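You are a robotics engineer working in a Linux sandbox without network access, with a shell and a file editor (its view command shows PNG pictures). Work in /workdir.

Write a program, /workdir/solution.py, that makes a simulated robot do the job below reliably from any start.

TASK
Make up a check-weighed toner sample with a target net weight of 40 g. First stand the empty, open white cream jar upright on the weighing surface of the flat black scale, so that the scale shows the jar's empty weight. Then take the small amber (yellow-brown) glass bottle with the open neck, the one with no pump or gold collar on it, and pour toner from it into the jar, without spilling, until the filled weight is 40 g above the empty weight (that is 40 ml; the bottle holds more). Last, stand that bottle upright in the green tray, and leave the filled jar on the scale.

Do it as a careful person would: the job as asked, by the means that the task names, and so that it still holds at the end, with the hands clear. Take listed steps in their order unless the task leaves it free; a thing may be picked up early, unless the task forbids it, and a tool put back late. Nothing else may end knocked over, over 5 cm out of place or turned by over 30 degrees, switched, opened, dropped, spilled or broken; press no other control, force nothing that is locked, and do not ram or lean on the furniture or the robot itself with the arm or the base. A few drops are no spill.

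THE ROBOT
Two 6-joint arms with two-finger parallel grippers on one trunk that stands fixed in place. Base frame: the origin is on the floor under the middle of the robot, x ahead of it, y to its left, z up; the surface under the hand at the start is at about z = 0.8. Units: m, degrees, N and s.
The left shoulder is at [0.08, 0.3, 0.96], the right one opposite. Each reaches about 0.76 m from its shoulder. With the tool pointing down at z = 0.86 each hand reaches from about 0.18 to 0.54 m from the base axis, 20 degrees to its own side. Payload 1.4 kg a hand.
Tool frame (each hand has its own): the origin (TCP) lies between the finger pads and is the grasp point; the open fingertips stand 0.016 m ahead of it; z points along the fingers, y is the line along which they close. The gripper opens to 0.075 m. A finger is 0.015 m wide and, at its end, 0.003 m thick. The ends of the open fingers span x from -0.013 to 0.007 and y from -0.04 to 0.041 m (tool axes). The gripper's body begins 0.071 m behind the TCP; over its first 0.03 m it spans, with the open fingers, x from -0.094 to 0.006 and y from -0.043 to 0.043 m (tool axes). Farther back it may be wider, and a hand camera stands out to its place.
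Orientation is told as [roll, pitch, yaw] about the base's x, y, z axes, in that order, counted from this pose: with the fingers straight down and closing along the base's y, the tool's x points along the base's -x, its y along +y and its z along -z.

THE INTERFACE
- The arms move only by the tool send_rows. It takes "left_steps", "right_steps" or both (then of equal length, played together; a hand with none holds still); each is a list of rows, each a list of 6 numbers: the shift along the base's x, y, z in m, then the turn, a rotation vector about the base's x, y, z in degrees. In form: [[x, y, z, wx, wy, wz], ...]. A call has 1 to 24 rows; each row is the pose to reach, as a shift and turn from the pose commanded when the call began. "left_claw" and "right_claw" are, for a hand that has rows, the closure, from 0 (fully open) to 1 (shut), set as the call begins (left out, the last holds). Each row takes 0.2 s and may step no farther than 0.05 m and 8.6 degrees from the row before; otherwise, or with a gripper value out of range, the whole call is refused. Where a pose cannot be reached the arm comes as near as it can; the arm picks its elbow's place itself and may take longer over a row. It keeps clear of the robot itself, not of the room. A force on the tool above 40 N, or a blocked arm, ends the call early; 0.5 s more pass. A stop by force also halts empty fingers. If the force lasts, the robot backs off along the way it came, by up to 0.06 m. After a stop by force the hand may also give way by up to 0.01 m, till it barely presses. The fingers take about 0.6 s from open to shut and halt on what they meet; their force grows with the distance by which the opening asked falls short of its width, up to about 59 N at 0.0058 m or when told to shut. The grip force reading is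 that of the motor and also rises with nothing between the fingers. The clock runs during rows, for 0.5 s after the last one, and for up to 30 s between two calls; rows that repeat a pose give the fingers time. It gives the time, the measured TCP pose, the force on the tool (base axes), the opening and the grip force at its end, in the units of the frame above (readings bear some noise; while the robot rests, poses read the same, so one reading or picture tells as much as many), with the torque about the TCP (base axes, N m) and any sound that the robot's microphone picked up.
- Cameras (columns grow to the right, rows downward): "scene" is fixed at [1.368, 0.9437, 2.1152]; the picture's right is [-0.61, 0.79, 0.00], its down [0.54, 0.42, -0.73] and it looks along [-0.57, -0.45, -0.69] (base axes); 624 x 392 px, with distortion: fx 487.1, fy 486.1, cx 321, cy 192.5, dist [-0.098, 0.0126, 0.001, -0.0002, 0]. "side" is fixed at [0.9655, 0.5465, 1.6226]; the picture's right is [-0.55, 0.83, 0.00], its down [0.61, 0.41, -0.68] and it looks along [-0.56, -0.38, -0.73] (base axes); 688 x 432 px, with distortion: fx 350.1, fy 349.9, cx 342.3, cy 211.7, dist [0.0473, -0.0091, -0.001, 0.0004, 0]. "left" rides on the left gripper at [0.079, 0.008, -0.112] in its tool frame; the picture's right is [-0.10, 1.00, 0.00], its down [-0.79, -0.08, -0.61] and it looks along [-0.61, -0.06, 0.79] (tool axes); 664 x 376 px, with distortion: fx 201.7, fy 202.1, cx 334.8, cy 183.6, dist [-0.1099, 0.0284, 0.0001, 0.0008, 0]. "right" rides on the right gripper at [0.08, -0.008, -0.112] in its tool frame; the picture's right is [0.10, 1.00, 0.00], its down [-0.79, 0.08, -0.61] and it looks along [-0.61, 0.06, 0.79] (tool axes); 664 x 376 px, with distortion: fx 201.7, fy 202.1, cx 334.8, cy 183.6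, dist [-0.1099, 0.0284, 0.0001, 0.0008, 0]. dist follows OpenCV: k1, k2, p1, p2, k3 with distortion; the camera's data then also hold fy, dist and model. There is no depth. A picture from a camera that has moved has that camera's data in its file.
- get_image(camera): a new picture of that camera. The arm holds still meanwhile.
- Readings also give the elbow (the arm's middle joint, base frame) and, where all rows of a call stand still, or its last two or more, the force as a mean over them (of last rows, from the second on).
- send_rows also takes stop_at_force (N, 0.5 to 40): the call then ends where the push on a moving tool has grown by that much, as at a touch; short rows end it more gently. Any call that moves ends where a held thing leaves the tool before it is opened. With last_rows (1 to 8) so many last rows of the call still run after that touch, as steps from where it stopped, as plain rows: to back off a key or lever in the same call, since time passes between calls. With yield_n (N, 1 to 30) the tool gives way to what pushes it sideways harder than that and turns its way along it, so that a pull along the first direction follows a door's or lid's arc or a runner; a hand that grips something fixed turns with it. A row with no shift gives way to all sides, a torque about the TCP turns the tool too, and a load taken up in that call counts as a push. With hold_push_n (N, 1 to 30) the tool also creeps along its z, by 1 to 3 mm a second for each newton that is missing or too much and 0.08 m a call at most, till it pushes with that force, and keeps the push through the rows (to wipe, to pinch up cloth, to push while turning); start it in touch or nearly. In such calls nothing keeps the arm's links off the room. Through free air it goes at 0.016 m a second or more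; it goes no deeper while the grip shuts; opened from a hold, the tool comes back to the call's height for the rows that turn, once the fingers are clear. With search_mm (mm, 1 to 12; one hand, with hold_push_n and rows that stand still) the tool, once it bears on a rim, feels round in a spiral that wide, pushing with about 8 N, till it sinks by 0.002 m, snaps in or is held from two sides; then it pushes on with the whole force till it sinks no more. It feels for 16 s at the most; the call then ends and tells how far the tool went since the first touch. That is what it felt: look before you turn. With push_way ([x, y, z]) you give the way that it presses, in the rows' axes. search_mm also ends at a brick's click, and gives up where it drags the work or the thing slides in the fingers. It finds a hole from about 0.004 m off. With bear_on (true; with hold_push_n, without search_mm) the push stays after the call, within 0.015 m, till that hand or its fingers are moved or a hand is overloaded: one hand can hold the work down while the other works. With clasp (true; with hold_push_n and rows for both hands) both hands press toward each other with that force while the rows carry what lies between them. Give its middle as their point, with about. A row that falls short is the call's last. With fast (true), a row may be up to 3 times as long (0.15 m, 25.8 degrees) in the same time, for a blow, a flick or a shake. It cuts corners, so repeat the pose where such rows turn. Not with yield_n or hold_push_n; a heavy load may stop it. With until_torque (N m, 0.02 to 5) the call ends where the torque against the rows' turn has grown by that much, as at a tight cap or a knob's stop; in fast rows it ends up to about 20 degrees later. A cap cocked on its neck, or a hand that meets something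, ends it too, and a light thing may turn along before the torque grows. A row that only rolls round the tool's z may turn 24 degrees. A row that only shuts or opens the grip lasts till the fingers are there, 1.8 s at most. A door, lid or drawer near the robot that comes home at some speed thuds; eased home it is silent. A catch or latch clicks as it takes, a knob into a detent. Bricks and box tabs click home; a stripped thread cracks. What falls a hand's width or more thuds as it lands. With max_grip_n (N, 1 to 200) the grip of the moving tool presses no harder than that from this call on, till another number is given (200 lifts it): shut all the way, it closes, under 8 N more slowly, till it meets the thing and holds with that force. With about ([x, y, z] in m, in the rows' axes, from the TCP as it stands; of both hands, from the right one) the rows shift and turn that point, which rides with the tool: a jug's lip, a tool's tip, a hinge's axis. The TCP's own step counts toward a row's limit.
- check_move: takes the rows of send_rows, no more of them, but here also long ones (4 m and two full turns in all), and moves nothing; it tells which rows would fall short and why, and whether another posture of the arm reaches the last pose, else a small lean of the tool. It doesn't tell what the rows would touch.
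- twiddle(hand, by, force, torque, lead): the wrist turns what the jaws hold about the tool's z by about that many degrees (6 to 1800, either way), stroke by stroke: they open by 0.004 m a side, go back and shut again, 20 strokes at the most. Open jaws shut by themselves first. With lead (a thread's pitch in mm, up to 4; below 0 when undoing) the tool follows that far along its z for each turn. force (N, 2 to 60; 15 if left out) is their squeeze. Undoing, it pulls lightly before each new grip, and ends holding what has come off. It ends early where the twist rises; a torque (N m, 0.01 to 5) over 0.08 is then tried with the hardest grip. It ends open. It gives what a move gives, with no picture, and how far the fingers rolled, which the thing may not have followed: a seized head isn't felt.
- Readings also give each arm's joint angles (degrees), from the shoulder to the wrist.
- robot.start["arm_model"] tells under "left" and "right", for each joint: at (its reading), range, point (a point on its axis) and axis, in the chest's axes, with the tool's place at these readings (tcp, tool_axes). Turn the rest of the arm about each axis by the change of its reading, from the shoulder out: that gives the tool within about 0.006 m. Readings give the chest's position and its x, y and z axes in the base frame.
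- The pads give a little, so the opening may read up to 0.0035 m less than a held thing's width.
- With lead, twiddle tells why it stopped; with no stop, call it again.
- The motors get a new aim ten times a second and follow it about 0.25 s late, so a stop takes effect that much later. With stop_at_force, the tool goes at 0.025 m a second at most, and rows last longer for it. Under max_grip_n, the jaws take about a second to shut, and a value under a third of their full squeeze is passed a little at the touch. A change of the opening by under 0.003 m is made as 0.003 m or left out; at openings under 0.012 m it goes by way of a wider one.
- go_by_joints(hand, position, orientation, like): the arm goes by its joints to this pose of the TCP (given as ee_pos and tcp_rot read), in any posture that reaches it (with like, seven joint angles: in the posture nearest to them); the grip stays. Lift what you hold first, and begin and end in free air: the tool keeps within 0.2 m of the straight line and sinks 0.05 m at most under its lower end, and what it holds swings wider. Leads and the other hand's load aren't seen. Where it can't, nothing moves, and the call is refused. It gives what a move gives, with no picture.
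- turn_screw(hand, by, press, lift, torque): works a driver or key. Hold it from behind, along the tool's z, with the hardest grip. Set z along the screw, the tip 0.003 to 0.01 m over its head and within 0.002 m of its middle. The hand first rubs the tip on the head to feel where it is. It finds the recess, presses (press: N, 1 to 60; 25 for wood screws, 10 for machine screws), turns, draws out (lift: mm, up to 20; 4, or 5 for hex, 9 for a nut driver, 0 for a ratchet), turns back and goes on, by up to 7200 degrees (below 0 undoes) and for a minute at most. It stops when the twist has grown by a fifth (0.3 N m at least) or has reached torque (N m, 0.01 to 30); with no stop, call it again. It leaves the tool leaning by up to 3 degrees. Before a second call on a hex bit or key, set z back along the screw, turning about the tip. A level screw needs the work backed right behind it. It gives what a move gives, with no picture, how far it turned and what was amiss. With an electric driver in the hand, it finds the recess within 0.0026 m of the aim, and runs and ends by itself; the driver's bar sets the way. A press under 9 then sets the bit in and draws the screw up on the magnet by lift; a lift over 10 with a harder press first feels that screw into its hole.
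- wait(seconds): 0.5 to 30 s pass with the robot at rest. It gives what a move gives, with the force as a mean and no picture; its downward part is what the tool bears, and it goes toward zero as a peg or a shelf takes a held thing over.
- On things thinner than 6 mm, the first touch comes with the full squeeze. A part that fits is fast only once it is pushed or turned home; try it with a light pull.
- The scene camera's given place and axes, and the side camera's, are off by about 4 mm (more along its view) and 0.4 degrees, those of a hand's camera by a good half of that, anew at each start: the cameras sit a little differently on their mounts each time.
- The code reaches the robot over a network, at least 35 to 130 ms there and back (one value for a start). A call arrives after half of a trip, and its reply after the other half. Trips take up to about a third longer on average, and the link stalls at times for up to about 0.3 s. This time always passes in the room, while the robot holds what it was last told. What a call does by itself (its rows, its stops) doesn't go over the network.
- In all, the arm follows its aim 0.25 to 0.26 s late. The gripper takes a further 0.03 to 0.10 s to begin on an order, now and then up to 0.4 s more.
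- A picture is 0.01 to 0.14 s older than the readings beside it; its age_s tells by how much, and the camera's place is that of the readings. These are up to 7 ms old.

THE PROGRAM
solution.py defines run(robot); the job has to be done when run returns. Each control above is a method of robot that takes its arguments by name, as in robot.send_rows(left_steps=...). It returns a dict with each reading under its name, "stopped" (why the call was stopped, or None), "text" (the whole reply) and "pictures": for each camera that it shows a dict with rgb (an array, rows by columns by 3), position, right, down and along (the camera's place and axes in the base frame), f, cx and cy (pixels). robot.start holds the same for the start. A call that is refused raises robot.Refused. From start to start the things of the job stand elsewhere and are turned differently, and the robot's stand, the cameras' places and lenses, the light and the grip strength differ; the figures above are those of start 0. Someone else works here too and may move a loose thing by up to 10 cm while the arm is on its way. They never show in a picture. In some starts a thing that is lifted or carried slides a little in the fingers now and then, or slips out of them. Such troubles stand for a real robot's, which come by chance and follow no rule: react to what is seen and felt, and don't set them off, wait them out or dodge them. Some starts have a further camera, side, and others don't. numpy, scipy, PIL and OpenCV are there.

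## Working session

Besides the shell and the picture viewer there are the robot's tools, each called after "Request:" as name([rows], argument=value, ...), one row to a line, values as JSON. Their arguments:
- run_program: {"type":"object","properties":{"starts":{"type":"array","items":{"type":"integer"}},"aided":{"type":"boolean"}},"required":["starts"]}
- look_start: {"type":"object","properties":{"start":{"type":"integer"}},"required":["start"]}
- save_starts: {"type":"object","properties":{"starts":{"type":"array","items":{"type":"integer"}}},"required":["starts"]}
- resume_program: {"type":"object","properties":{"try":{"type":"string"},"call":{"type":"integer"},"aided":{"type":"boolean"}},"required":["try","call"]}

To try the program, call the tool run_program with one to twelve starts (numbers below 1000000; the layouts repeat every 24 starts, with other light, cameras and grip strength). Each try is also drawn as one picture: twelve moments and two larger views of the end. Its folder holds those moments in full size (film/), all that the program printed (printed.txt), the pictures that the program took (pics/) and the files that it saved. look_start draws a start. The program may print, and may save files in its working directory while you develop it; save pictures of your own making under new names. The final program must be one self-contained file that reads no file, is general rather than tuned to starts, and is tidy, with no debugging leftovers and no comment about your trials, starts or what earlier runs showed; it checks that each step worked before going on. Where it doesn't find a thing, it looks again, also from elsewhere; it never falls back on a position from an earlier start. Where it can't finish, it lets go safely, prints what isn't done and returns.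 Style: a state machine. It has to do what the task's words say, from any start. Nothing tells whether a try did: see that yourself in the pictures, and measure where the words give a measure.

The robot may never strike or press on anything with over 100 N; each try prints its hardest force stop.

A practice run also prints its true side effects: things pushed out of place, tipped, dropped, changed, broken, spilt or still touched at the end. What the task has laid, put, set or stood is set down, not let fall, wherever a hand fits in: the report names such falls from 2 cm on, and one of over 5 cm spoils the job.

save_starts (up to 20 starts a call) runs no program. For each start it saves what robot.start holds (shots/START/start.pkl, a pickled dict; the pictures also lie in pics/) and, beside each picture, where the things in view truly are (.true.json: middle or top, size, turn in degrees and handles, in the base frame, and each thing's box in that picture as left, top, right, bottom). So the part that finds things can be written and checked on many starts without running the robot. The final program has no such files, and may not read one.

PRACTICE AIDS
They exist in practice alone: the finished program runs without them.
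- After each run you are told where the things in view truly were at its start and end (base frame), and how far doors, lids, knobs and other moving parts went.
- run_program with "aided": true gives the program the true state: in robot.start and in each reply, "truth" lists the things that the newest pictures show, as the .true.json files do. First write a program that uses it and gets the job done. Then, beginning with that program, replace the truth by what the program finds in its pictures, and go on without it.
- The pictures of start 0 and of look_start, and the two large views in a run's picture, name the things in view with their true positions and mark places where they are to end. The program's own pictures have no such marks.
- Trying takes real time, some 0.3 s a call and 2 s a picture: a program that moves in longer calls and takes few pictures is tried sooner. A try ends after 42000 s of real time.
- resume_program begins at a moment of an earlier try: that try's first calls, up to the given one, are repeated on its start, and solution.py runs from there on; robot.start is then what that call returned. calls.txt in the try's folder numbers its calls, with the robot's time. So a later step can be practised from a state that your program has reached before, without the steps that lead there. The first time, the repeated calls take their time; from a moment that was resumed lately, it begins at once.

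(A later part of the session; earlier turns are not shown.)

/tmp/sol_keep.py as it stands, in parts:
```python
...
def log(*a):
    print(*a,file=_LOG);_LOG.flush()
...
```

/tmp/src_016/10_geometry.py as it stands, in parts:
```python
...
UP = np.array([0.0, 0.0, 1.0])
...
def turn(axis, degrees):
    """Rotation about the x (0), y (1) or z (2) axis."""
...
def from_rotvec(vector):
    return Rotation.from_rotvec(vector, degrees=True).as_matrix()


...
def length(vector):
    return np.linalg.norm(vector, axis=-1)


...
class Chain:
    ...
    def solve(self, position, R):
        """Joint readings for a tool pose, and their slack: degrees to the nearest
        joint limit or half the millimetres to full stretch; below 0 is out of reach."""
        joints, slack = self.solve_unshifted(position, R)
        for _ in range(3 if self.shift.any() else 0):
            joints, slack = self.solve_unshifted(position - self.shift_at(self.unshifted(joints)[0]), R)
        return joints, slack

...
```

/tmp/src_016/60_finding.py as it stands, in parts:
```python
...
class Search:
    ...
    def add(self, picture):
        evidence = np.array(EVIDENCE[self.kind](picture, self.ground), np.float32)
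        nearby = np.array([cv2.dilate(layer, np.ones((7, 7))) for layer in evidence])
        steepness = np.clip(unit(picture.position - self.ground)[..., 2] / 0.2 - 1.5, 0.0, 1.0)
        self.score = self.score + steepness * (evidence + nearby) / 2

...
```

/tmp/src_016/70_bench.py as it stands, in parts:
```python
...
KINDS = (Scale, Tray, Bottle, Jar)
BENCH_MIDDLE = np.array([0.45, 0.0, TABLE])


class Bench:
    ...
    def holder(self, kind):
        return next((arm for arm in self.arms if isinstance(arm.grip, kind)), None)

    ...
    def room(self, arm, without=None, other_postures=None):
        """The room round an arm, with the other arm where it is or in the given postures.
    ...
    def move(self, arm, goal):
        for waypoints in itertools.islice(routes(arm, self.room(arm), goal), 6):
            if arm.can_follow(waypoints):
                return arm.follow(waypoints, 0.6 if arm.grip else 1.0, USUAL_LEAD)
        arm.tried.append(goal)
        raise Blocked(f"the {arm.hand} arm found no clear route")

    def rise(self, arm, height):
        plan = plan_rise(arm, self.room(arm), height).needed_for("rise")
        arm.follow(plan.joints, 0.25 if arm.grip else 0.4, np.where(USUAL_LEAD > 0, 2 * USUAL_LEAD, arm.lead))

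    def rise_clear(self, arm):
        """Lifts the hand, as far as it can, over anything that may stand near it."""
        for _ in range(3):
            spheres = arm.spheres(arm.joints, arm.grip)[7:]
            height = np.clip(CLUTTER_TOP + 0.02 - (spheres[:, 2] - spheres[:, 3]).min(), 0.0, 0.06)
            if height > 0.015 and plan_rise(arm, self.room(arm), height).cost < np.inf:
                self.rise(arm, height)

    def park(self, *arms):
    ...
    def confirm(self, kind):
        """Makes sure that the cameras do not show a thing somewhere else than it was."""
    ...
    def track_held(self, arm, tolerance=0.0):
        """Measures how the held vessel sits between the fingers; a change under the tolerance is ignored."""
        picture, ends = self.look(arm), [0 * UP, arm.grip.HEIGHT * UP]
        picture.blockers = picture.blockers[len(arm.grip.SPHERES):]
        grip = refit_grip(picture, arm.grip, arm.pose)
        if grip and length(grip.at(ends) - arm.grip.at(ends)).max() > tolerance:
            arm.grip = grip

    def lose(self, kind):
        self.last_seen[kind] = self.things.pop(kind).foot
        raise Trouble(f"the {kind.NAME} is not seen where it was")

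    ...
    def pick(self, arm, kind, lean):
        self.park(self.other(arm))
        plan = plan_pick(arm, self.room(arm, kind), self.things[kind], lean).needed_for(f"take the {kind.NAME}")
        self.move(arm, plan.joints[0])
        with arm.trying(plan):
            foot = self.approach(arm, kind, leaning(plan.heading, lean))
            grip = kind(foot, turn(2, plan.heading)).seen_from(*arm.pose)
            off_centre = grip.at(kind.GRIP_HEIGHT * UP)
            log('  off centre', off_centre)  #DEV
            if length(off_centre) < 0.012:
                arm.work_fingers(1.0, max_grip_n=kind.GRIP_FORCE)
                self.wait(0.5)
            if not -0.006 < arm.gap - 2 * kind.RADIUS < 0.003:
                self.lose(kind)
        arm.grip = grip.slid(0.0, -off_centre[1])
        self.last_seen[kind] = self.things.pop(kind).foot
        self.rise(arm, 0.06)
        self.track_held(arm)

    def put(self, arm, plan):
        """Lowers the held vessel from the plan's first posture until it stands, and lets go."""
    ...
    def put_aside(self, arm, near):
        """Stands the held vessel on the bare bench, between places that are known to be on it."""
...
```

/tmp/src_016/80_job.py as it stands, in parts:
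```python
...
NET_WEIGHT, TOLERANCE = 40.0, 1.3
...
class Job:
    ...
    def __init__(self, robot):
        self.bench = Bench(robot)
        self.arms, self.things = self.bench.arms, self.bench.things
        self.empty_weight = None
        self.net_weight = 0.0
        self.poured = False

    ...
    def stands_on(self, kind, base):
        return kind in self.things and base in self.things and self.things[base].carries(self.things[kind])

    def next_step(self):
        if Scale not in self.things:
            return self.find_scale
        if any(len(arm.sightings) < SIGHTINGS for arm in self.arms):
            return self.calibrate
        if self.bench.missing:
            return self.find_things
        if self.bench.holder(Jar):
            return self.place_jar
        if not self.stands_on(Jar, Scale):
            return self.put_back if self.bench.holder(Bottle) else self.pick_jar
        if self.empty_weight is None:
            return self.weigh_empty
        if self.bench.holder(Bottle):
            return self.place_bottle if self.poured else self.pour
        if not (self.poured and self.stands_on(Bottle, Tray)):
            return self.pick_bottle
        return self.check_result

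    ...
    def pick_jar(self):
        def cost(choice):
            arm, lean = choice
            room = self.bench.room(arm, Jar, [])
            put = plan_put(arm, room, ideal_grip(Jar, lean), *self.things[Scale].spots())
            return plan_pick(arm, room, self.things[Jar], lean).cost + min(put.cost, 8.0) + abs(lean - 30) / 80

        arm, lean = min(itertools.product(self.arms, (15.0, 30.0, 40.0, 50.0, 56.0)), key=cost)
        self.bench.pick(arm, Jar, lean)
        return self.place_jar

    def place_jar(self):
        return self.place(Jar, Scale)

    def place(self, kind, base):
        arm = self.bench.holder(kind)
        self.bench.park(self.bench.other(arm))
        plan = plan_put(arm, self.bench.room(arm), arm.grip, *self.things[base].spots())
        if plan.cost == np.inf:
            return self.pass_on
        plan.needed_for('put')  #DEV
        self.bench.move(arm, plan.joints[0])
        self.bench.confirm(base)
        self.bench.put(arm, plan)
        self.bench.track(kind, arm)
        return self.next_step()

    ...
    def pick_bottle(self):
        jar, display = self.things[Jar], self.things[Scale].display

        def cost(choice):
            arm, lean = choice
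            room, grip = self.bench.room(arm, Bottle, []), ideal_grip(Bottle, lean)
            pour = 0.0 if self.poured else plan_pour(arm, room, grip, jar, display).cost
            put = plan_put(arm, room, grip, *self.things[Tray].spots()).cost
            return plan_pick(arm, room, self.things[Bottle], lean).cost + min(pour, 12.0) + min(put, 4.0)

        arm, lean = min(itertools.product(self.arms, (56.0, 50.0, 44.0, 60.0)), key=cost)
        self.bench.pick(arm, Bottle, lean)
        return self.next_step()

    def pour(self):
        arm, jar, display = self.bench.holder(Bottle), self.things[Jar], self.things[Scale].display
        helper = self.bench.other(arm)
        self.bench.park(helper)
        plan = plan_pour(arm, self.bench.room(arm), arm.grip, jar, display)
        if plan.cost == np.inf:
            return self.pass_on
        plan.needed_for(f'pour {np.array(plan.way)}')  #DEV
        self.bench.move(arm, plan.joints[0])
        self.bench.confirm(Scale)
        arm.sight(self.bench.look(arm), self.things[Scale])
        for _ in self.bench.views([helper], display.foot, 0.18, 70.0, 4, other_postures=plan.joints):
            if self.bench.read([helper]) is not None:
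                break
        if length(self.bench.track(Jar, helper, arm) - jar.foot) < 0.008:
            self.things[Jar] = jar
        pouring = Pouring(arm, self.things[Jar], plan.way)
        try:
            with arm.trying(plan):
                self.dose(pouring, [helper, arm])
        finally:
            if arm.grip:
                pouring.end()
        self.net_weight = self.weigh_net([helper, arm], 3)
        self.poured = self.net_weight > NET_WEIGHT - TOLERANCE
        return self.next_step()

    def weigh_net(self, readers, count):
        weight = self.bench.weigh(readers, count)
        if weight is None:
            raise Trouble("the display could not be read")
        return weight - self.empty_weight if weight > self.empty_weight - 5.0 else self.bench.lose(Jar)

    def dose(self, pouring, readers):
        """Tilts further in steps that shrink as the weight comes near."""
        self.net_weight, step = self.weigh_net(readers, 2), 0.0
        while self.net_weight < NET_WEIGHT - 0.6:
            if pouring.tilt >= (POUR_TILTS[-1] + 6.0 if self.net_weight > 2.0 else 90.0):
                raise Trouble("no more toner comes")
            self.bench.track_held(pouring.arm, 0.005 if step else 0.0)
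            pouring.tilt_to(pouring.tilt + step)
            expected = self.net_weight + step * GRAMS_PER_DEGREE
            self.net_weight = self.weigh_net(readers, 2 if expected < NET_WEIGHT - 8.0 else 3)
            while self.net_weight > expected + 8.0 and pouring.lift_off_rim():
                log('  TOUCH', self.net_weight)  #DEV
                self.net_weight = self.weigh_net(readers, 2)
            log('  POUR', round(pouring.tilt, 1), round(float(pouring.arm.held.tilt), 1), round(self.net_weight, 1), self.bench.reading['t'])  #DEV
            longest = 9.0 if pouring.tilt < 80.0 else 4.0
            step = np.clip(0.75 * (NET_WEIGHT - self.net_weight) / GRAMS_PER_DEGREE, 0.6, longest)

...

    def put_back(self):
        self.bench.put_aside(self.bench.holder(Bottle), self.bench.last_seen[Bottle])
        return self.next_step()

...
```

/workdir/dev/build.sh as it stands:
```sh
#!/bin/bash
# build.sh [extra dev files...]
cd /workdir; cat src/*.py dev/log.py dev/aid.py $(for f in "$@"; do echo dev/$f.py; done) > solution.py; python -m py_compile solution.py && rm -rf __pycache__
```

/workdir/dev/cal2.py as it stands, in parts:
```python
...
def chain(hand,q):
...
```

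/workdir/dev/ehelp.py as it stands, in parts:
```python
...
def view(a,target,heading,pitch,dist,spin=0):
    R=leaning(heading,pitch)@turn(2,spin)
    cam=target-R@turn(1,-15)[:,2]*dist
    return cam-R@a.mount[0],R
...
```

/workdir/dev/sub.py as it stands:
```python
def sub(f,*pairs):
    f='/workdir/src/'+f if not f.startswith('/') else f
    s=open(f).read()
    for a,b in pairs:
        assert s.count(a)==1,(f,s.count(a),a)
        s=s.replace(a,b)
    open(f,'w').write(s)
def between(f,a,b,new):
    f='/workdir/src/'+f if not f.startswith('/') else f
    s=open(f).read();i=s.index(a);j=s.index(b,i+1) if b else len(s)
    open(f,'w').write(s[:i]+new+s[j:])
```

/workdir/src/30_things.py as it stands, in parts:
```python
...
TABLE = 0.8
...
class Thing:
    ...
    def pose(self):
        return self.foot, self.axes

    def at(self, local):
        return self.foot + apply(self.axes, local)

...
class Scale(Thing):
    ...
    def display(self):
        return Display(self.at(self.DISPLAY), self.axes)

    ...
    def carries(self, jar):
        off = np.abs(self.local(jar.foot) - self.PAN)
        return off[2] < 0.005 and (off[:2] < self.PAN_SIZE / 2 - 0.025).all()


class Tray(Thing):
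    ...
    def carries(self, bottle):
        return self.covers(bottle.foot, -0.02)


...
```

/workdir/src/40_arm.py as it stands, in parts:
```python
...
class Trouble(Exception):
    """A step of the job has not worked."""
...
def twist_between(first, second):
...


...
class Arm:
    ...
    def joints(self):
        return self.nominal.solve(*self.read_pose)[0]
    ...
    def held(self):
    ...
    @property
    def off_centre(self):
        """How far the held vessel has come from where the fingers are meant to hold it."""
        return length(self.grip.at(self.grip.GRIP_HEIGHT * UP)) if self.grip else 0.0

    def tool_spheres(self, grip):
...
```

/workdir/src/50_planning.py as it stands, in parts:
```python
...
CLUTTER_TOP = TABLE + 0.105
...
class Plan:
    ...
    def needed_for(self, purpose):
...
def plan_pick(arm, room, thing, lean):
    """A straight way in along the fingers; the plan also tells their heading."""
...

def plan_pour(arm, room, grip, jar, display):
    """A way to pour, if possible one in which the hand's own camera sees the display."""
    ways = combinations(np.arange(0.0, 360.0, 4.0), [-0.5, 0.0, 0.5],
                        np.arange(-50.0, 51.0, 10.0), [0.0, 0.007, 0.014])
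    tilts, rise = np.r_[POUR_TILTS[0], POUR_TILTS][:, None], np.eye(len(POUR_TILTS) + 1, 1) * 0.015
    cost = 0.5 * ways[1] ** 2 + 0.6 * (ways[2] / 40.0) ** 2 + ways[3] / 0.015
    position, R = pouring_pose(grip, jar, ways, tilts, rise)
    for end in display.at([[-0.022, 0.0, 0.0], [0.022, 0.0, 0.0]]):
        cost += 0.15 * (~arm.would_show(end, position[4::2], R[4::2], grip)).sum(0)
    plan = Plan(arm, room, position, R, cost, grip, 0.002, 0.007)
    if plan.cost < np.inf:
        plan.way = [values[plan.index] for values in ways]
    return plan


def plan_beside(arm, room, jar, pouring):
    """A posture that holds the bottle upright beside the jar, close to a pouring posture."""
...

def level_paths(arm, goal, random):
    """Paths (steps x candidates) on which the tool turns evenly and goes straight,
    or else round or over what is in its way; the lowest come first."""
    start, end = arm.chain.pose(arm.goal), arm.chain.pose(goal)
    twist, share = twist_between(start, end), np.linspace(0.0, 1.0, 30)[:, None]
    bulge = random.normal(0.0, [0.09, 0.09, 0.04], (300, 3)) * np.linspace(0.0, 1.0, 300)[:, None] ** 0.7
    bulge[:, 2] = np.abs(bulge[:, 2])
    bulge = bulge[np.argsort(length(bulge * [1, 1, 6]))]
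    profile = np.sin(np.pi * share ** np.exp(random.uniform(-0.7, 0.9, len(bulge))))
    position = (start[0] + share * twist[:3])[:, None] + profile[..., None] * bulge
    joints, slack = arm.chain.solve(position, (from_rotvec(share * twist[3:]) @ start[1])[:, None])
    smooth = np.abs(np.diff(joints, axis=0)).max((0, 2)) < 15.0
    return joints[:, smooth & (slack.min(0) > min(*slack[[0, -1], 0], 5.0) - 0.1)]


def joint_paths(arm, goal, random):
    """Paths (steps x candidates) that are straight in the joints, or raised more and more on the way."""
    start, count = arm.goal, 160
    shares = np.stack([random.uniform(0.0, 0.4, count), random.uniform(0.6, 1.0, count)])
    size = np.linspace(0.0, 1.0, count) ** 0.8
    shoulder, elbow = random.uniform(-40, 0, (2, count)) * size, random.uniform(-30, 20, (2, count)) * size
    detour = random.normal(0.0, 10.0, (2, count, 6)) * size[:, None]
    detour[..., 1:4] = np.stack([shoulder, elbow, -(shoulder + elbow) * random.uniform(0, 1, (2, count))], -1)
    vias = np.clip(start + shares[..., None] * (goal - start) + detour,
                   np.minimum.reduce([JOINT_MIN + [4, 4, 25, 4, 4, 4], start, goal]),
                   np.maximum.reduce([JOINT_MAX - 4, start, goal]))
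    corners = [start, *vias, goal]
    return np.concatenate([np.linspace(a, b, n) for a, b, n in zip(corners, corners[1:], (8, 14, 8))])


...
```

```bash
cd /workdir/dev && python - <<'E'
from sub import *
sub('40_arm.py',('''    def off_centre(self):
        """How far the held vessel has come from where the fingers are meant to hold it."""
        return length(self.grip.at(self.grip.GRIP_HEIGHT * UP)) if self.grip else 0.0
''','''    def holds_badly(self):
        """Whether the held vessel has slid far from where the fingers are meant to hold it."""
        return bool(self.grip) and length(self.grip.at(self.grip.GRIP_HEIGHT * UP)) > 0.015
'''))
sub('70_bench.py',('BENCH_MIDDLE = np.array([0.45, 0.0, TABLE])\n','BENCH_MIDDLE = np.array([0.45, 0.0, TABLE])\nLIFT = 0.055\n'),
('''        """Lifts the hand, as far as it can, over anything that may stand near it."""
''','''        """Lifts what the hand holds off the bench, or an empty hand over anything that may stand near it."""
        clear = TABLE + LIFT if arm.grip else CLUTTER_TOP + 0.02
'''),('np.clip(CLUTTER_TOP + 0.02 - (spheres','np.clip(clear - (spheres'),
('''    def lose(self, kind):''','''    def check_hold(self, arm, tolerance=0.0):
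        self.track_held(arm, tolerance)
        if arm.holds_badly:
            raise Trouble(f"the {arm.grip.NAME} has slid in the {arm.hand} hand")

    def lose(self, kind):'''),
('''        self.rise(arm, 0.06)
        self.track_held(arm)
''','''        self.rise(arm, LIFT)
        self.check_hold(arm)
'''))
sub('80_job.py',('''        self.empty_weight = None
''','''        self.set_down = set()
        self.empty_weight = None
'''),
('''        return kind in self.things and base in self.things and self.things[base].carries(self.things[kind])
''','''        """Whether a vessel has been set down on a base, not just fallen there, and is still on it."""
        known = kind in self.things and base in self.things
        return kind in self.set_down and known and self.things[base].carries(self.things[kind])
'''),
('''        if Scale not in self.things:
''','''        if any(arm.holds_badly for arm in self.arms):
            return self.put_aside
        if Scale not in self.things:
'''),
('return self.put_back if','return self.put_aside if'),
('''        self.bench.pick(arm, Jar, lean)
        return self.place_jar

    def place_jar(self):
        return self.place(Jar, Scale)

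''','''        return self.pick(arm, Jar, lean)

    def place_jar(self):
        return self.place(Jar, Scale)

    def pick(self, arm, kind, lean):
        self.set_down.discard(kind)
        self.bench.pick(arm, kind, lean)
        return self.next_step()

'''),
('''        self.bench.put(arm, plan)
''','''        self.bench.put(arm, plan)
        self.set_down.add(kind)
'''),
('''        self.bench.pick(arm, Bottle, lean)
        return self.next_step()
''','''        return self.pick(arm, Bottle, lean)
'''),
('''        self.bench.move(arm, plan.joints[0])
        self.bench.confirm(Scale)
''','''        self.hold_beside_jar(arm, plan)
        self.bench.move(arm, plan.joints[0])
        self.bench.confirm(Scale)
'''),
('''        self.poured = self.net_weight > NET_WEIGHT - TOLERANCE
        return self.next_step()
''','''        self.poured = self.net_weight > NET_WEIGHT - TOLERANCE
        self.bench.park(helper)
        self.hold_beside_jar(arm, plan)
        return self.next_step()

    def hold_beside_jar(self, arm, pour):
        """The open bottle goes to the jar and from it upright, and is tilted only there."""
        plan = plan_beside(arm, self.bench.room(arm), self.things[Jar], pour.joints[0])
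        if plan.cost < np.inf:
            plan.needed_for('beside')  #DEV
            self.bench.move(arm, plan.joints[0])
            self.bench.check_hold(arm, 0.005)
'''),
('self.bench.track_held(pouring.arm, 0.005 if step else 0.0)','self.bench.check_hold(pouring.arm, 0.008)'),
('''    def put_back(self):
        self.bench.put_aside(self.bench.holder(Bottle), self.bench.last_seen[Bottle])
''','''    def put_aside(self):
        """Stands what is held on the nearest free spot."""
        arm = self.bench.holder(Vessel)
        self.bench.put_aside(arm, arm.held.foot)
'''))
E
./build.sh; seq 0 23 | xargs -P2 -I{} sh -c 'python fake.py {} > /tmp/fk{}.out 2>&1'; for i in $(seq 0 23); do echo $(grep -v -E 'weighs|Done' /tmp/fk$i.out | tail -3) $(grep -E 'plan (take|put|pour|beside)|lacks' /tmp/fk$i/log.txt | sed -E 's/ *plan //; s/\[[-0-9. ]*\]$//; s/take the //; s/(l)eft|(r)ight/\1\2/'); done
```

```text
0 sim 237.6 cpu 12 jar l 0.03 (26, 13, 55) put l 0.29 (58, 10, 84) bottle l 0.1 (25, 22, 15) pour [76. 0. 0. 0.] l 0.21 (23, 5, 106) beside l 1.4 (38, 28, 75) beside l 1.4 (38, 28, 75) put l 0.08 (12, 18, 53)
1 sim 274.8 cpu 13 jar l 0.03 (19, 13, 80) put l 0.29 (38, 10, 106) bottle l 0.1 (41, 11, 96) pour [ 72. 0. -10. 0.] l 0.25 (11, 5, 89) beside l 1.39 (17, 28, 70) beside l 1.39 (17, 28, 70) put l 0.24 (9, 15, 52)
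pour: the right arm found no clear route 2 sim 251.0 cpu 12 jar r 0.03 (53, 13, 95) put r 0.29 (23, 10, 95) bottle l 0.1 (25, 11, 35) pour [ 60. 0. -10. 0.] l 0.25 (15, 5, 80) beside l 1.37 (15, 27, 80) put l 0.08 (13, 15, 64)
3 sim 245.2 cpu 12 jar l 0.03 (34, 13, 53) put l 0.29 (48, 10, 117) bottle l 0.0 (23, 22, 39) pour [84. 0. 0. 0.] l 0.25 (10, 5, 94) beside l 1.41 (14, 26, 107) beside l 1.41 (14, 26, 107) put l 0.24 (11, 18, 65)
4 sim 296.2 cpu 12 jar l 0.03 (32, 13, 56) put l 0.29 (56, 10, 117) bottle l 0.0 (23, 21, 20) pour [68. 0. 0. 0.] l 0.21 (13, 5, 91) beside l 1.4 (24, 27, 85) beside l 1.4 (24, 27, 85) put l 0.05 (16, 18, 73)
5 sim 246.4 cpu 11 jar r 0.09 (50, 13, 20) put r 0.29 (58, 10, 118) bottle r 0.1 (33, 11, 80) pour [292. 0. 0. 0.] r 0.21 (12, 5, 66) beside r 1.42 (33, 28, 83) beside r 1.42 (33, 28, 83) put r 0.14 (11, 15, 29)
6 sim 249.6 cpu 12 jar r 0.01 (28, 14, 83) put r 0.25 (26, 10, 89) bottle l 0.1 (14, 11, 26) pour [ 72. 0. -40. 0.014] l 2.73 (2, 4, 91) beside l 1.34 (13, 27, 44) beside l 1.34 (13, 27, 44) put l 0.01 (15, 15, 20)
7 sim 270.6 cpu 12 jar l 0.03 (17, 13, 26) put l 0.29 (41, 10, 109) bottle r 0.08 (29, 22, 83) pour [300. 0. 0. 0.] r 0.21 (18, 5, 44) beside r 1.4 (36, 27, 85) beside r 1.4 (36, 27, 85) put r 0.0 (14, 17, 62)
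recover: the left arm found no clear route recover: the left arm found no clear route 8 sim 292.8 cpu 13 jar l 0.03 (36, 13, 43) put l 0.29 (56, 10, 104) bottle r 0.0 (31, 22, 40) pour [308. 0. 0. 0.] r 0.21 (13, 5, 44) beside r 1.41 (35, 26, 32) route lacks 0.010088748726164897 route lacks 0.00582345998974022 put r 0.01 (14, 18, 66)
recover: the right arm found no clear route recover: the right arm found no clear route 9 sim 285.8 cpu 13 jar l 0.03 (54, 13, 72) put l 0.29 (58, 10, 59) bottle l 0.14 (36, 22, 19) pour [68. 0. 0. 0.] l 0.21 (17, 5, 47) beside l 1.4 (32, 26, 101) route lacks 0.006829669993077318 route lacks 0.003915694625128273 put l 0.07 (12, 18, 69)
10 sim 260.6 cpu 9 jar r 1.41 (31, 13, -12) put r 0.3 (58, 10, 18) bottle r 0.0 (22, 22, 36) pour [296. 0. 0. 0.] r 0.21 (23, 5, 18) beside r 1.41 (41, 26, 26) beside r 1.41 (41, 26, 26) put r 0.01 (18, 18, 41)
11 sim 263.8 cpu 13 jar r 0.05 (29, 13, 18) put r 0.29 (57, 10, 119) bottle l 0.0 (29, 22, 54) pour [68. 0. 0. 0.] l 0.21 (11, 5, 92) beside l 1.41 (15, 26, 66) beside l 1.41 (15, 26, 66) put l 0.09 (11, 18, 67)
12 sim 250.6 cpu 11 jar r 0.03 (56, 13, 71) put r 0.29 (58, 10, 121) bottle r 0.1 (50, 11, 58) pour [280. 0. 0. 0.] r 0.21 (13, 5, 96) beside r 1.42 (33, 27, 99) beside r 1.42 (33, 27, 99) put r 0.3 (11, 13, 27)
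13 sim 249.4 cpu 13 jar r 0.03 (32, 13, 35) put r 0.29 (42, 10, 109) bottle l 0.11 (21, 22, 21) pour [72. 0. 0. 0.] l 0.21 (13, 5, 102) beside l 1.41 (30, 26, 78) beside l 1.41 (30, 26, 78) put l 0.01 (15, 18, 72)
14 sim 240.6 cpu 12 jar r 0.01 (45, 14, 107) put r 0.25 (24, 10, 124) bottle l 0.1 (43, 11, 97) pour [ 76. 0. -10. 0.] l 0.25 (15, 5, 96) beside l 1.36 (19, 28, 99) beside l 1.36 (19, 28, 99) put l 0.01 (13, 15, 66)
15 sim 255.8 cpu 13 jar r 0.03 (53, 13, 17) put r 0.29 (35, 10, 86) bottle l 0.12 (16, 11, 19) pour [ 72. 0. -10. 0.] l 0.27 (10, 5, 87) beside l 1.39 (17, 28, 77) beside l 1.39 (17, 28, 77) put l 0.03 (10, 15, 61)
16 sim 259.6 cpu 13 jar r 0.22 (7, 15, 51) put r 0.25 (31, 10, 41) bottle l 1.46 (18, 11, -10) pour [ 76. 0. -30. 0.014] l 1.28 (11, 10, 54) beside l 1.34 (11, 26, 70) beside l 1.34 (11, 26, 70) put l 0.04 (13, 15, 22)
17 sim 290.0 cpu 14 jar l 0.04 (53, 13, 24) put l 0.29 (61, 10, 51) bottle l 0.08 (16, 17, 16) pour [48. 0. 0. 0.] l 0.21 (14, 5, 91) beside l 1.56 (32, 27, 31) beside l 1.56 (32, 27, 31) put l 0.0 (22, 18, 80)
18 sim 285.4 cpu 14 jar l 0.03 (43, 13, 49) put l 0.29 (59, 10, 114) bottle l 0.08 (27, 13, 52) pour [68. 0. 0. 0.] l 0.21 (18, 5, 107) beside l 1.4 (34, 27, 62) beside l 1.4 (34, 27, 62) put l 0.03 (10, 18, 79)
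19 sim 249.2 cpu 13 jar r 0.01 (18, 14, 80) put r 0.26 (13, 10, 29) bottle l 0.1 (22, 11, 27) pour [ 60. 0. -40. 0.014] l 1.87 (14, 4, 63) beside l 1.39 (25, 28, 26) beside l 1.39 (25, 28, 26) put l 0.18 (10, 15, 17)
recover: the right arm found no clear route recover: the right arm found no clear route 20 sim 274.2 cpu 14 jar l 0.03 (40, 13, 69) put l 0.29 (61, 10, 106) bottle l 0.14 (24, 19, 31) pour [68. 0. 0. 0.] l 0.21 (20, 5, 106) beside l 1.4 (38, 27, 42) route lacks 0.007155717155420384 route lacks 0.0039181776418192316 put l 0.01 (20, 18, 77)
recover: the left arm found no clear route Not done: standing the bottle in the tray 21 sim 211.1 cpu 19 jar r 0.03 (51, 13, 56) put r 0.29 (60, 10, 125) bottle r 0.1 (18, 11, 63) pour [276. 0. 0. 0.] r 0.21 (17, 5, 100) beside r 1.41 (32, 28, 102) route lacks 0.006425627304199304
22 sim 256.2 cpu 13 jar r 0.03 (49, 13, 95) put r 0.29 (37, 10, 119) bottle r 1.24 (11, 11, -6) pour [284. 0. 10. 0.] r 0.27 (10, 5, 91) beside r 1.41 (18, 28, 73) route lacks 0.007274113872175539 beside r 1.41 (18, 28, 73) put r 0.13 (10, 13, 19)
23 sim 257.0 cpu 12 jar r 0.01 (33, 14, 20) put r 0.25 (20, 10, 87) bottle l 0.1 (30, 11, 64) pour [76. 0. 0. 0.] l 0.21 (17, 5, 102) beside l 1.42 (32, 27, 83) beside l 1.42 (32, 27, 83) put l 0.01 (12, 15, 62)
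```

```bash
cd /workdir/dev && sed -n '/STATE pour/,$p' /tmp/fk21/log.txt | grep -v -E 'read|POUR' | cut -c1-150 | head -40; grep -h carry /tmp/fk{0,1,3,6,16,19}/log.txt
```

```text
STATE pour 167.5
  plan pour [276.   0.   0.   0.] right 0.21 (17, 5, 100) [12. 36. 72. 71. 88. 96.]
  plan beside right 1.41 (32, 28, 102) [ 38.  37.  85.  49. 146.  80.]
  carry [0.593 0.111 0.855] [ 0.534 -0.008  0.854] [ 0.478 -0.119  0.853] 0.855 0
   r t=172.7 n=23 p=[ 0.4783 -0.119   0.892 ] miss=[ 0.  0. -5. -0.  0.  0.] lead=[0. 0. 5.] gap=0.041999999999999996 
  carry [ 0.478 -0.119  0.853] [ 0.471 -0.125  0.871] [ 0.471 -0.135  0.895] 0.895 58
   r t=177.1 n=19 p=[ 0.474  -0.1632  0.9182] miss=[ 0.  0. -5.  0. -0.  0.] lead=[0. 0. 5.] gap=0.041999999999999996 
  plan view left 1.2 (40, 23, 35) [ 66.  43.  79.  19.  96. -53.]
  route lacks 0.006425627304199304
   l t=182.5 n=24 p=[ 0.2574 -0.053   1.0404] miss=[  84.5 -146.1 -164.1    8.1  -18.     1.7] lead=[0. 0. 5.] gap=0.075 
   l t=184.7 n=8 p=[ 0.3419 -0.1991  0.8814] miss=[ 0.  0. -5.  0.  0. -0.] lead=[0. 0. 5.] gap=0.075 
    track err -1 [0. 0. 0.]
   r t=186.7 n=2 p=[ 0.474  -0.1632  0.8987] miss=[ 0.   0.  -0.5  0.  -0.   0. ] lead=[0. 0. 0.] gap=0.041999999999999996 
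   r t=189.3 n=5 p=[ 0.4737 -0.1604  0.8974] miss=[ 0.  0. -0.  0. -0.  0.] lead=[0. 0. 0.] gap=0.041999999999999996 
   r t=191.9 n=5 p=[ 0.4735 -0.1584  0.8982] miss=[ 0.  0. -0.  0. -0.  0.] lead=[0. 0. 0.] gap=0.041999999999999996 
   r t=194.5 n=5 p=[ 0.4731 -0.1549  0.9004] miss=[ 0.  0. -0.  0. -0.  0.] lead=[0. 0. 0.] gap=0.041999999999999996 
   r t=196.7 n=3 p=[ 0.4729 -0.1528  0.9017] miss=[ 0.  0. -0.  0. -0.  0.] lead=[0. 0. 0.] gap=0.041999999999999996 
   r t=198.9 n=3 p=[ 0.4728 -0.1519  0.9035] miss=[ 0.  0. -0.  0. -0.  0.] lead=[0. 0. 0.] gap=0.041999999999999996 
   r t=201.4 n=2 p=[ 0.4728 -0.1518  0.9045] miss=[ 0.  0. -0.  0. -0.  0.] lead=[0. 0. 0.] gap=0.041999999999999996 
   r t=203.7 n=1 p=[ 0.4728 -0.1517  0.9048] miss=[ 0.  0. -0.  0. -0.  0.] lead=[0. 0. 0.] gap=0.041999999999999996 
   r t=207.6 n=9 p=[ 0.474  -0.1632  0.9132] miss=[ 0.  0. -0.  0. -0.  0.] lead=[0. 0. 0.] gap=0.041999999999999996 
TROUBLE the left arm found no clear route
STATE recover 209.1
  plan rise left 0.0 (30, 14, 47) [ 66.  42.  76.  23.  96. -53.]
   l t=211.1 n=7 p=[ 0.3419 -0.1991  0.9464] miss=[  0.   0. -10.   0.   0.  -0.] lead=[ 0.  0. 10.] gap=0.075 
TROUBLE the left arm found no clear route
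STATE recover 211.1
TROUBLE the left arm found no clear route
STATE recover 211.1
TROUBLE the left arm found no clear route
STATE recover 211.1
TROUBLE the left arm found no clear route
STATE recover 211.1
TROUBLE the left arm found no clear route
STATE recover 211.1
TROUBLE the left arm found no clear route
STATE recover 211.1
TROUBLE the left arm found no clear route
STATE recover 211.1
TROUBLE the left arm found no clear route
  carry [ 0.33  -0.179  0.855] [ 0.382 -0.011  0.864] [0.43  0.145 0.873] 0.873 0
  carry [0.366 0.388 0.855] [0.436 0.192 0.912] [0.408 0.063 0.853] 0.922 10
  carry [0.408 0.063 0.853] [0.407 0.069 0.871] [0.413 0.077 0.895] 0.895 58
  carry [0.413 0.077 0.895] [0.407 0.069 0.87 ] [0.408 0.063 0.853] 0.895 58
  carry [0.408 0.063 0.853] [0.505 0.081 0.894] [0.687 0.118 0.859] 0.894 0
  carry [ 0.393 -0.157  0.855] [ 0.43  -0.079  0.864] [ 0.465 -0.007  0.873] 0.873 0
  carry [0.546 0.152 0.855] [0.509 0.017 0.903] [ 0.422 -0.081  0.853] 0.943 9
  carry [ 0.422 -0.081  0.853] [ 0.43  -0.078  0.871] [ 0.443 -0.073  0.895] 0.895 58
  carry [ 0.443 -0.073  0.895] [ 0.429 -0.078  0.87 ] [ 0.422 -0.081  0.853] 0.895 58
  carry [ 0.422 -0.081  0.853] [ 0.558 -0.057  0.885] [0.708 0.064 0.859] 0.906 10
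  carry [ 0.373 -0.13   0.855] [ 0.439 -0.014  0.864] [0.501 0.095 0.873] 0.873 0
  carry [0.424 0.402 0.855] [0.413 0.139 0.858] [0.501 0.01  0.853] 0.861 0
  carry [0.501 0.01  0.853] [0.494 0.016 0.872] [0.494 0.026 0.895] 0.895 58
  carry [0.494 0.026 0.895] [0.494 0.015 0.87 ] [0.501 0.01  0.853] 0.895 58
  carry [0.501 0.01  0.853] [0.595 0.035 0.888] [0.701 0.136 0.859] 0.905 10
  carry [ 0.651 -0.236  0.855] [ 0.614 -0.135  0.864] [ 0.579 -0.04   0.873] 0.873 0
  carry [0.43  0.262 0.855] [0.504 0.04  0.902] [ 0.557 -0.122  0.853] 0.929 0
  carry [ 0.557 -0.122  0.853] [ 0.531 -0.138  0.881] [ 0.557 -0.107  0.909] 0.909 58
  carry [ 0.557 -0.107  0.909] [ 0.53  -0.128  0.881] [ 0.557 -0.122  0.853] 0.909 58
  carry [ 0.557 -0.122  0.853] [ 0.655 -0.006  0.92 ] [0.714 0.152 0.859] 0.926 5
  carry [ 0.703 -0.219  0.855] [ 0.633 -0.084  0.864] [0.567 0.043 0.873] 0.873 0
  carry [0.332 0.258 0.856] [0.542 0.142 0.91 ] [ 0.567 -0.042  0.853] 0.911 16
  carry [ 0.567 -0.042  0.853] [ 0.533 -0.057  0.881] [ 0.55  -0.025  0.909] 0.909 58
  carry [ 0.55  -0.025  0.909] [ 0.533 -0.048  0.881] [ 0.567 -0.042  0.853] 0.909 58
  carry [ 0.567 -0.042  0.853] [0.667 0.086 0.916] [0.723 0.263 0.859] 0.921 5
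  carry [ 0.654 -0.143  0.855] [ 0.614 -0.06   0.864] [0.576 0.017 0.873] 0.873 0
  carry [0.422 0.098 0.855] [0.53  0.009 0.941] [ 0.598 -0.065  0.853] 0.973 11
  carry [ 0.598 -0.065  0.853] [ 0.562 -0.057  0.926] [ 0.541 -0.044  0.909] 0.938 58
  carry [ 0.541 -0.044  0.909] [ 0.562 -0.067  0.93 ] [ 0.598 -0.065  0.853] 0.971 58
  carry [ 0.598 -0.065  0.853] [0.682 0.055 0.878] [0.736 0.252 0.859] 0.879 0
```

```bash
cd /workdir/dev && python - <<'E'
from sub import *
sub('50_planning.py',('start, count = arm.goal, 160','start, count = arm.goal, 400'),
('''    size = np.linspace(0.0, 1.0, count) ** 0.8
    shoulder, elbow = random.uniform(-40, 0, (2, count)) * size, random.uniform(-30, 20, (2, count)) * size
''','''    size = np.linspace(0.0, 1.6, count) ** 0.8
    shoulder, elbow = random.uniform(-40, 5, (2, count)) * size, random.uniform(-30, 35, (2, count)) * size
'''),
('or raised more and more on the way','or raised and drawn in on the way'),
('''def plan_pour(arm, room, grip, jar, display):
    """A way to pour, if possible one in which the hand's own camera sees the display."""
''','''def plan_pour(arm, room, grip, jar, display, origin):
    """A way to pour, if possible from the side that the bottle comes from, and with the display in the hand's view."""
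'''),
('''    for end in display.at(''','''    cost += 4.0 * length(position[0] - origin) - 4.0 * length(position[0] - origin).min()
    for end in display.at('''))
sub('80_job.py',('plan_pour(arm, room, grip, jar, display).cost','plan_pour(arm, room, grip, jar, display, bottle.foot).cost'),
('''        jar, display = self.things[Jar], self.things[Scale].display

''','''        bottle, jar, display = self.things[Bottle], self.things[Jar], self.things[Scale].display

'''),('plan_pick(arm, room, self.things[Bottle], lean)','plan_pick(arm, room, bottle, lean)'),
('arm.grip, jar, display)','arm.grip, jar, display, arm.held.foot)'))
E
cat > fkall <<'E'
#!/bin/bash
cd /workdir/dev; ./build.sh; seq 0 23 | xargs -P2 -I{} sh -c 'python fake.py {} > /tmp/fk{}.out 2>&1'; for i in $(seq 0 23); do echo $(grep -v -E 'weighs|Done' /tmp/fk$i.out | tail -3) $(sed -n '/STATE pick_bottle/,/STATE check/p' /tmp/fk$i/log.txt | grep -E 'plan (take|put|pour|view)|lacks|carry' | sed -E 's/ *plan //; s/\[[-0-9. ]*\]$//; s/take the //; s/(l)eft|(r)ight/\1\2/; s/carry.*\] /c/; s/(lacks .....)[0-9]*/\1/'); done
E
chmod +x fkall; ./fkall
```

```text
0 sim 236.2 cpu 12 bottle l 0.21 (25, 11, 28) pour [260. 0. 10. 0.] l 0.26 (15, 5, 100) c0.855 0 c0.895 58 view r 2.62 (27, 22, 43) c0.895 58 put l 0.01 (14, 15, 65) c0.864 0
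1 sim 260.8 cpu 13 bottle r 0.17 (11, 11, 55) pour [288. 0. 10. 0.] r 0.29 (15, 5, 86) c0.855 0 c0.895 58 view l 1.2 (59, 23, 44) route lacks 0.003 route lacks 0.007 c0.895 58 put r 0.32 (10, 14, 13) c0.95 15
2 sim 250.8 cpu 12 bottle l 0.1 (25, 11, 35) pour [ 56. 0. -10. 0.] l 0.55 (14, 5, 72) c0.877 0 c0.895 58 view r 0.9 (57, 38, 49) route lacks 0.003 c0.895 58 put l 0.08 (13, 15, 64) c0.891 14
3 sim 243.6 cpu 14 bottle l 0.1 (16, 11, 30) pour [ 60. 0. -10. 0.] l 0.53 (13, 5, 76) c0.866 0 c0.895 58 view r 0.91 (66, 37, 84) c0.895 58 put l 0.17 (14, 15, 69) c0.916 16
4 sim 294.4 cpu 14 bottle l 0.0 (23, 21, 20) pour [64. 0. 0. 0.] l 0.5 (11, 5, 85) c0.944 0 c0.895 58 view r 1.16 (40, 31, 37) c0.895 58 put l 0.05 (16, 18, 73) c0.899 0
5 sim 245.4 cpu 11 bottle r 0.1 (33, 11, 80) pour [280. 0. 0. 0.] r 0.22 (13, 5, 77) c0.855 0 c0.895 58 view l 1.24 (52, 30, 34) c0.895 58 put r 0.14 (11, 15, 29) c0.869 8
6 sim 248.8 cpu 13 bottle l 0.1 (14, 11, 26) pour [ 72. 0. -40. 0.014] l 3.02 (2, 4, 91) c0.929 0 c0.909 58 view r 1.31 (19, 34, 107) c0.909 58 put l 0.01 (15, 15, 20) c0.927 6
7 sim 271.8 cpu 13 bottle r 0.08 (29, 22, 83) pour [288. 0. 0. 0.] r 0.28 (14, 5, 56) c0.855 0 c0.895 58 view l 1.02 (51, 29, 35) c0.895 58 put r 0.0 (14, 17, 62) c0.866 0
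8 sim 294.6 cpu 13 bottle r 0.0 (31, 22, 40) pour [292. 0. 0. 0.] r 0.21 (14, 5, 55) c0.855 0 c0.895 58 view l 1.04 (49, 27, 41) c0.895 58 put r 0.01 (14, 18, 66) c0.871 0
9 sim 288.0 cpu 13 bottle l 0.14 (36, 22, 19) pour [56. 0. 0. 0.] l 0.5 (11, 5, 58) c1.04 29 c0.895 58 view r 0.93 (53, 29, 45) c0.895 58 put l 0.07 (12, 18, 69) c0.899 0
10 sim 261.8 cpu 12 bottle r 0.0 (22, 22, 36) pour [284. 0. 0. 0.] r 0.25 (12, 5, 13) c0.855 0 c0.895 58 view l 1.34 (53, 28, 33) c0.895 58 put r 0.01 (18, 18, 41) c0.865 0
11 sim 264.2 cpu 13 bottle l 0.0 (29, 22, 54) pour [68. 0. 0. 0.] l 0.53 (11, 5, 92) c0.935 12 c0.895 58 view r 1.1 (55, 27, 33) c0.895 58 put l 0.09 (11, 18, 67) c0.892 0
12 sim 250.0 cpu 12 bottle r 0.1 (50, 11, 58) pour [284. 0. 0. 0.] r 0.21 (12, 5, 91) c0.855 0 c0.895 58 view l 1.31 (39, 29, 44) c0.895 58 put r 0.3 (11, 13, 27) c0.869 8
13 sim 249.4 cpu 15 bottle l 0.11 (21, 22, 21) pour [60. 0. 0. 0.] l 0.48 (14, 5, 84) c0.93 25 c0.895 58 view r 1.43 (19, 31, 66) c0.895 58 put l 0.01 (15, 18, 72) c0.892 0
14 sim 238.4 cpu 13 bottle l 0.1 (43, 11, 97) pour [244. 0. 10. 0.] l 0.55 (14, 5, 86) c0.855 0 c0.895 58 view r 2.14 (47, 21, 226) c0.895 58 put l 0.01 (13, 15, 66) c0.865 0
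15 sim 254.6 cpu 14 bottle l 0.12 (16, 11, 19) pour [ 64. 0. -10. 0.] l 0.55 (10, 5, 86) c0.932 19 c0.895 58 view r 1.38 (32, 34, 37) c0.895 58 put l 0.03 (10, 15, 61) c0.893 14
16 sim 256.4 cpu 13 bottle l 1.46 (18, 11, -10) pour [ 72. 0. -30. 0.014] l 1.53 (11, 10, 56) c0.945 16 c0.909 58 view r 1.45 (48, 33, 118) c0.909 58 put l 0.04 (13, 15, 22) c0.909 0
17 sim 288.6 cpu 14 bottle l 0.08 (16, 17, 16) pour [48. 0. 0. 0.] l 0.42 (14, 5, 91) c0.944 0 c0.895 58 view r 1.46 (29, 36, 53) c0.895 58 put l 0.0 (22, 18, 80) c0.877 0
18 sim 285.8 cpu 13 bottle l 0.08 (27, 13, 52) pour [60. 0. 0. 0.] l 0.48 (16, 5, 98) c0.944 0 c0.895 58 view r 1.17 (49, 30, 40) c0.895 58 put l 0.03 (10, 18, 79) c0.899 0
19 sim 250.2 cpu 14 bottle l 0.1 (22, 11, 27) pour [ 56. 0. -40. 0.014] l 2.04 (12, 4, 58) c0.925 6 c0.944 58 view r 1.3 (14, 34, 106) c1.004 58 put l 0.18 (10, 15, 17) c0.879 0
20 sim 256.8 cpu 13 bottle r 0.11 (21, 11, 42) pour [300. 0. 10. 0.] r 0.25 (12, 5, 89) c0.855 0 c0.895 58 view l 1.17 (41, 32, 53) c0.895 58 put r 0.2 (10, 15, 18) c0.918 0
21 sim 251.0 cpu 12 bottle r 0.1 (18, 11, 63) pour [276. 0. 0. 0.] r 0.23 (17, 5, 100) c0.855 0 c0.895 58 view l 1.2 (40, 23, 35) route lacks 0.005 route lacks 0.004 c0.895 58 put r 0.37 (8, 12, 40) c0.869 8
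22 sim 255.8 cpu 13 bottle r 1.24 (11, 11, -6) pour [284. 0. 10. 0.] r 0.27 (10, 5, 91) c0.855 0 c0.895 58 view l 0.89 (55, 24, 95) c0.895 58 put r 0.13 (10, 13, 19) c0.92 0
23 sim 254.2 cpu 12 bottle l 0.1 (30, 11, 64) pour [268. -0.5 10. 0. ] l 0.39 (15, 5, 92) c0.855 0 c0.895 58 view r 2.15 (27, 26, 40) c0.895 58 put l 0.01 (12, 15, 62) c0.864 0
```

```bash
cd /workdir/dev && python - <<'E'
from sub import *
between('50_planning.py','def level_paths(','def joint_paths','''def level_paths(arm, goal, random):
    """Paths (steps x candidates) on which the tool tips no more than it has to, and goes
    straight, or else round or over what is in its way; the lowest come first."""
    start, end, count = arm.chain.pose(arm.goal), arm.chain.pose(goal), 600
    twist, share = twist_between(start, end), np.linspace(0.0, 1.0, 30)[:, None]
    bulge = random.normal(0.0, [0.1, 0.1, 0.22, 45.0], (count, 4)) * np.linspace(0.0, 1.0, count)[:, None] ** 0.4
    bulge[:, 2] **= 2
    bulge = bulge[np.argsort(length(bulge * [1.0, 1.0, 6.0, 0.001]))]
    bulge = bulge * np.sin(np.pi * share ** np.exp(random.uniform(-0.7, 0.9, count)))[..., None]
    joints, slack = arm.chain.solve((start[0] + share * twist[:3])[:, None] + bulge[..., :3],
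                                    turn(2, bulge[..., 3]) @ (from_rotvec(share * twist[3:]) @ start[1])[:, None])
    smooth = np.abs(np.diff(joints, axis=0)).max((0, 2)) < 25.0
    return joints[:, smooth & (slack.min(0) > min(*slack[[0, -1], 0], 5.0) - 0.1)]


''')
sub('50_planning.py',('''def plan_pour(arm, room, grip, jar, display, origin):
    """A way to pour, if possible from the side that the bottle comes from, and with the display in the hand's view."""
''','''def plan_pour(arm, room, grip, jar, display):
    """A way to pour, if possible one in which the hand's own camera sees the display."""
'''),
('''    cost += 4.0 * length(position[0] - origin) - 4.0 * length(position[0] - origin).min()
''',''))
sub('80_job.py',('plan_pour(arm, room, grip, jar, display, bottle.foot).cost','plan_pour(arm, room, grip, jar, display).cost'),
('arm.grip, jar, display, arm.held.foot)','arm.grip, jar, display)'))
E
./fkall | sed 's/ sim [0-9.]*//'
```

```text
0 cpu 14 bottle l 0.1 (25, 22, 15) pour [68. 0. 0. 0.] l 0.21 (17, 5, 97) c0.958 0 c0.895 58 view r 1.52 (33, 39, 39) c0.895 58 put l 0.08 (12, 18, 53) c0.91 0
1 cpu 14 bottle l 0.1 (41, 11, 96) pour [ 72. 0. -10. 0.] l 0.25 (11, 5, 89) c0.909 0 c0.895 58 view r 0.93 (53, 26, 36) route lacks 0.003 route lacks 0.006 c0.895 58 put l 0.24 (9, 15, 52) c0.917 8
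2 cpu 12 bottle l 0.1 (25, 11, 35) pour [ 64. 0. -10. 0.] l 0.25 (15, 5, 87) c0.855 0 c0.895 58 view r 0.9 (57, 32, 50) c0.895 58 put l 0.08 (13, 15, 64) c0.906 0
3 cpu 13 bottle l 0.0 (23, 22, 39) pour [84. 0. 0. 0.] l 0.25 (10, 5, 94) c0.856 0 c0.895 58 view r 0.66 (35, 28, 81) c0.895 58 put l 0.24 (11, 18, 65) c0.89 8
4 cpu 14 bottle l 0.0 (23, 21, 20) pour [68. 0. 0. 0.] l 0.21 (13, 5, 91) c0.92 0 c0.895 58 view r 1.07 (44, 27, 41) c0.895 58 put l 0.05 (16, 18, 73) c0.879 0
5 cpu 13 bottle r 0.1 (33, 11, 80) pour [292. 0. 0. 0.] r 0.21 (12, 5, 66) c0.855 0 c0.895 58 view l 1.39 (52, 27, 34) c0.895 58 put r 0.14 (11, 15, 29) c0.94 8
6 cpu 14 bottle l 0.1 (14, 11, 26) pour [ 72. 0. -40. 0.014] l 2.73 (2, 4, 91) c0.942 0 c0.909 58 view r 1.31 (19, 34, 107) c0.909 58 put l 0.01 (15, 15, 20) c0.917 0
7 cpu 12 bottle r 0.08 (29, 22, 83) pour [292. 0. 0. 0.] r 0.21 (19, 5, 51) c0.855 0 c0.895 58 view l 1.07 (50, 33, 45) c0.895 58 put r 0.0 (14, 17, 62) c0.868 0
8 cpu 14 bottle r 0.0 (31, 22, 40) pour [296. 0. 0. 0.] r 0.21 (18, 5, 50) c0.855 0 c0.895 58 view l 1.07 (42, 34, 71) c0.895 58 put r 0.01 (14, 18, 66) c0.868 0
9 cpu 15 bottle l 0.14 (36, 22, 19) pour [60. 0. 0. 0.] l 0.21 (15, 5, 54) c0.981 0 c0.895 58 view r 0.91 (53, 30, 45) c0.895 58 put l 0.07 (12, 18, 69) c0.89 0
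10 cpu 12 bottle r 0.0 (22, 22, 36) pour [292. 0. 0. 0.] r 0.21 (21, 5, 15) c0.855 0 c0.895 58 view l 1.4 (18, 32, 63) c0.895 58 put r 0.01 (18, 18, 41) c0.865 0
11 cpu 15 bottle l 0.0 (29, 22, 54) pour [68. 0. 0. 0.] l 0.21 (11, 5, 92) c0.966 0 c0.895 58 view r 1.1 (55, 27, 33) c0.895 58 put l 0.09 (11, 18, 67) c0.879 0
12 cpu 11 bottle r 0.1 (50, 11, 58) pour [276. 0. 0. 0.] r 0.21 (13, 5, 102) c0.855 0 c0.895 58 view l 1.21 (12, 34, 44) c0.895 58 put r 0.3 (11, 13, 27) c0.881 8
13 cpu 13 bottle l 0.11 (21, 22, 21) pour [68. 0. 0. 0.] l 0.21 (16, 5, 96) c0.942 0 c0.895 58 view r 1.23 (53, 29, 37) c0.895 58 put l 0.01 (15, 18, 72) c0.879 0
14 cpu 12 bottle l 0.1 (43, 11, 97) pour [ 64. 0. -10. 0.] l 0.25 (15, 5, 79) c0.866 0 c0.895 58 view r 0.91 (66, 36, 168) c0.895 58 put l 0.01 (13, 15, 66) c0.906 0
15 cpu 13 bottle l 0.12 (16, 11, 19) pour [ 72. 0. -10. 0.] l 0.27 (10, 5, 87) c0.958 0 c0.895 58 view r 1.17 (44, 32, 44) c0.895 58 put l 0.03 (10, 15, 61) c0.906 0
16 cpu 13 bottle l 1.46 (18, 11, -10) pour [ 76. 0. -30. 0.014] l 1.28 (11, 10, 54) c1.015 16 c0.909 58 view r 1.49 (48, 31, 118) c0.909 58 put l 0.04 (13, 15, 22) c0.969 0
17 cpu 15 bottle l 0.08 (16, 17, 16) pour [48. 0. 0. 0.] l 0.21 (14, 5, 91) c0.919 0 c0.895 58 view r 1.46 (29, 36, 53) c0.895 58 put l 0.0 (22, 18, 80) c0.867 0
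18 cpu 14 bottle l 0.08 (27, 13, 52) pour [68. 0. 0. 0.] l 0.21 (18, 5, 107) c0.92 0 c0.895 58 view r 1.07 (49, 33, 40) c0.895 58 put l 0.03 (10, 18, 79) c0.889 0
19 cpu 14 bottle l 0.1 (22, 11, 27) pour [ 64. 0. -40. 0.014] l 1.87 (15, 4, 67) c0.934 0 c0.982 58 view r 1.31 (14, 34, 106) c1.016 58 put l 0.18 (10, 15, 17) c0.917 0
20 cpu 15 bottle l 0.14 (24, 19, 31) pour [56. 0. 0. 0.] l 0.21 (13, 5, 92) c0.942 0 c0.895 58 view r 1.29 (50, 21, 34) route lacks 0.006 route lacks 0.008 c0.895 58 put l 0.01 (20, 18, 77) c0.91 0
21 cpu 12 bottle r 0.1 (18, 11, 63) pour [284. 0. 0. 0.] r 0.21 (13, 5, 89) c0.855 0 c0.895 58 view l 1.33 (60, 32, 62) c0.895 58 put r 0.37 (8, 12, 40) c0.87 8
22 cpu 13 bottle r 1.24 (11, 11, -6) pour [284. 0. 10. 0.] r 0.27 (10, 5, 91) c0.855 0 c0.895 58 view l 0.89 (55, 24, 95) c0.895 58 put r 0.13 (10, 13, 19) c0.928 0
23 cpu 12 bottle l 0.1 (30, 11, 64) pour [80. 0. 0. 0.] l 0.21 (17, 5, 106) c0.902 0 c0.895 58 view r 1.21 (50, 30, 34) c0.895 58 put l 0.01 (12, 15, 62) c0.882 0
```

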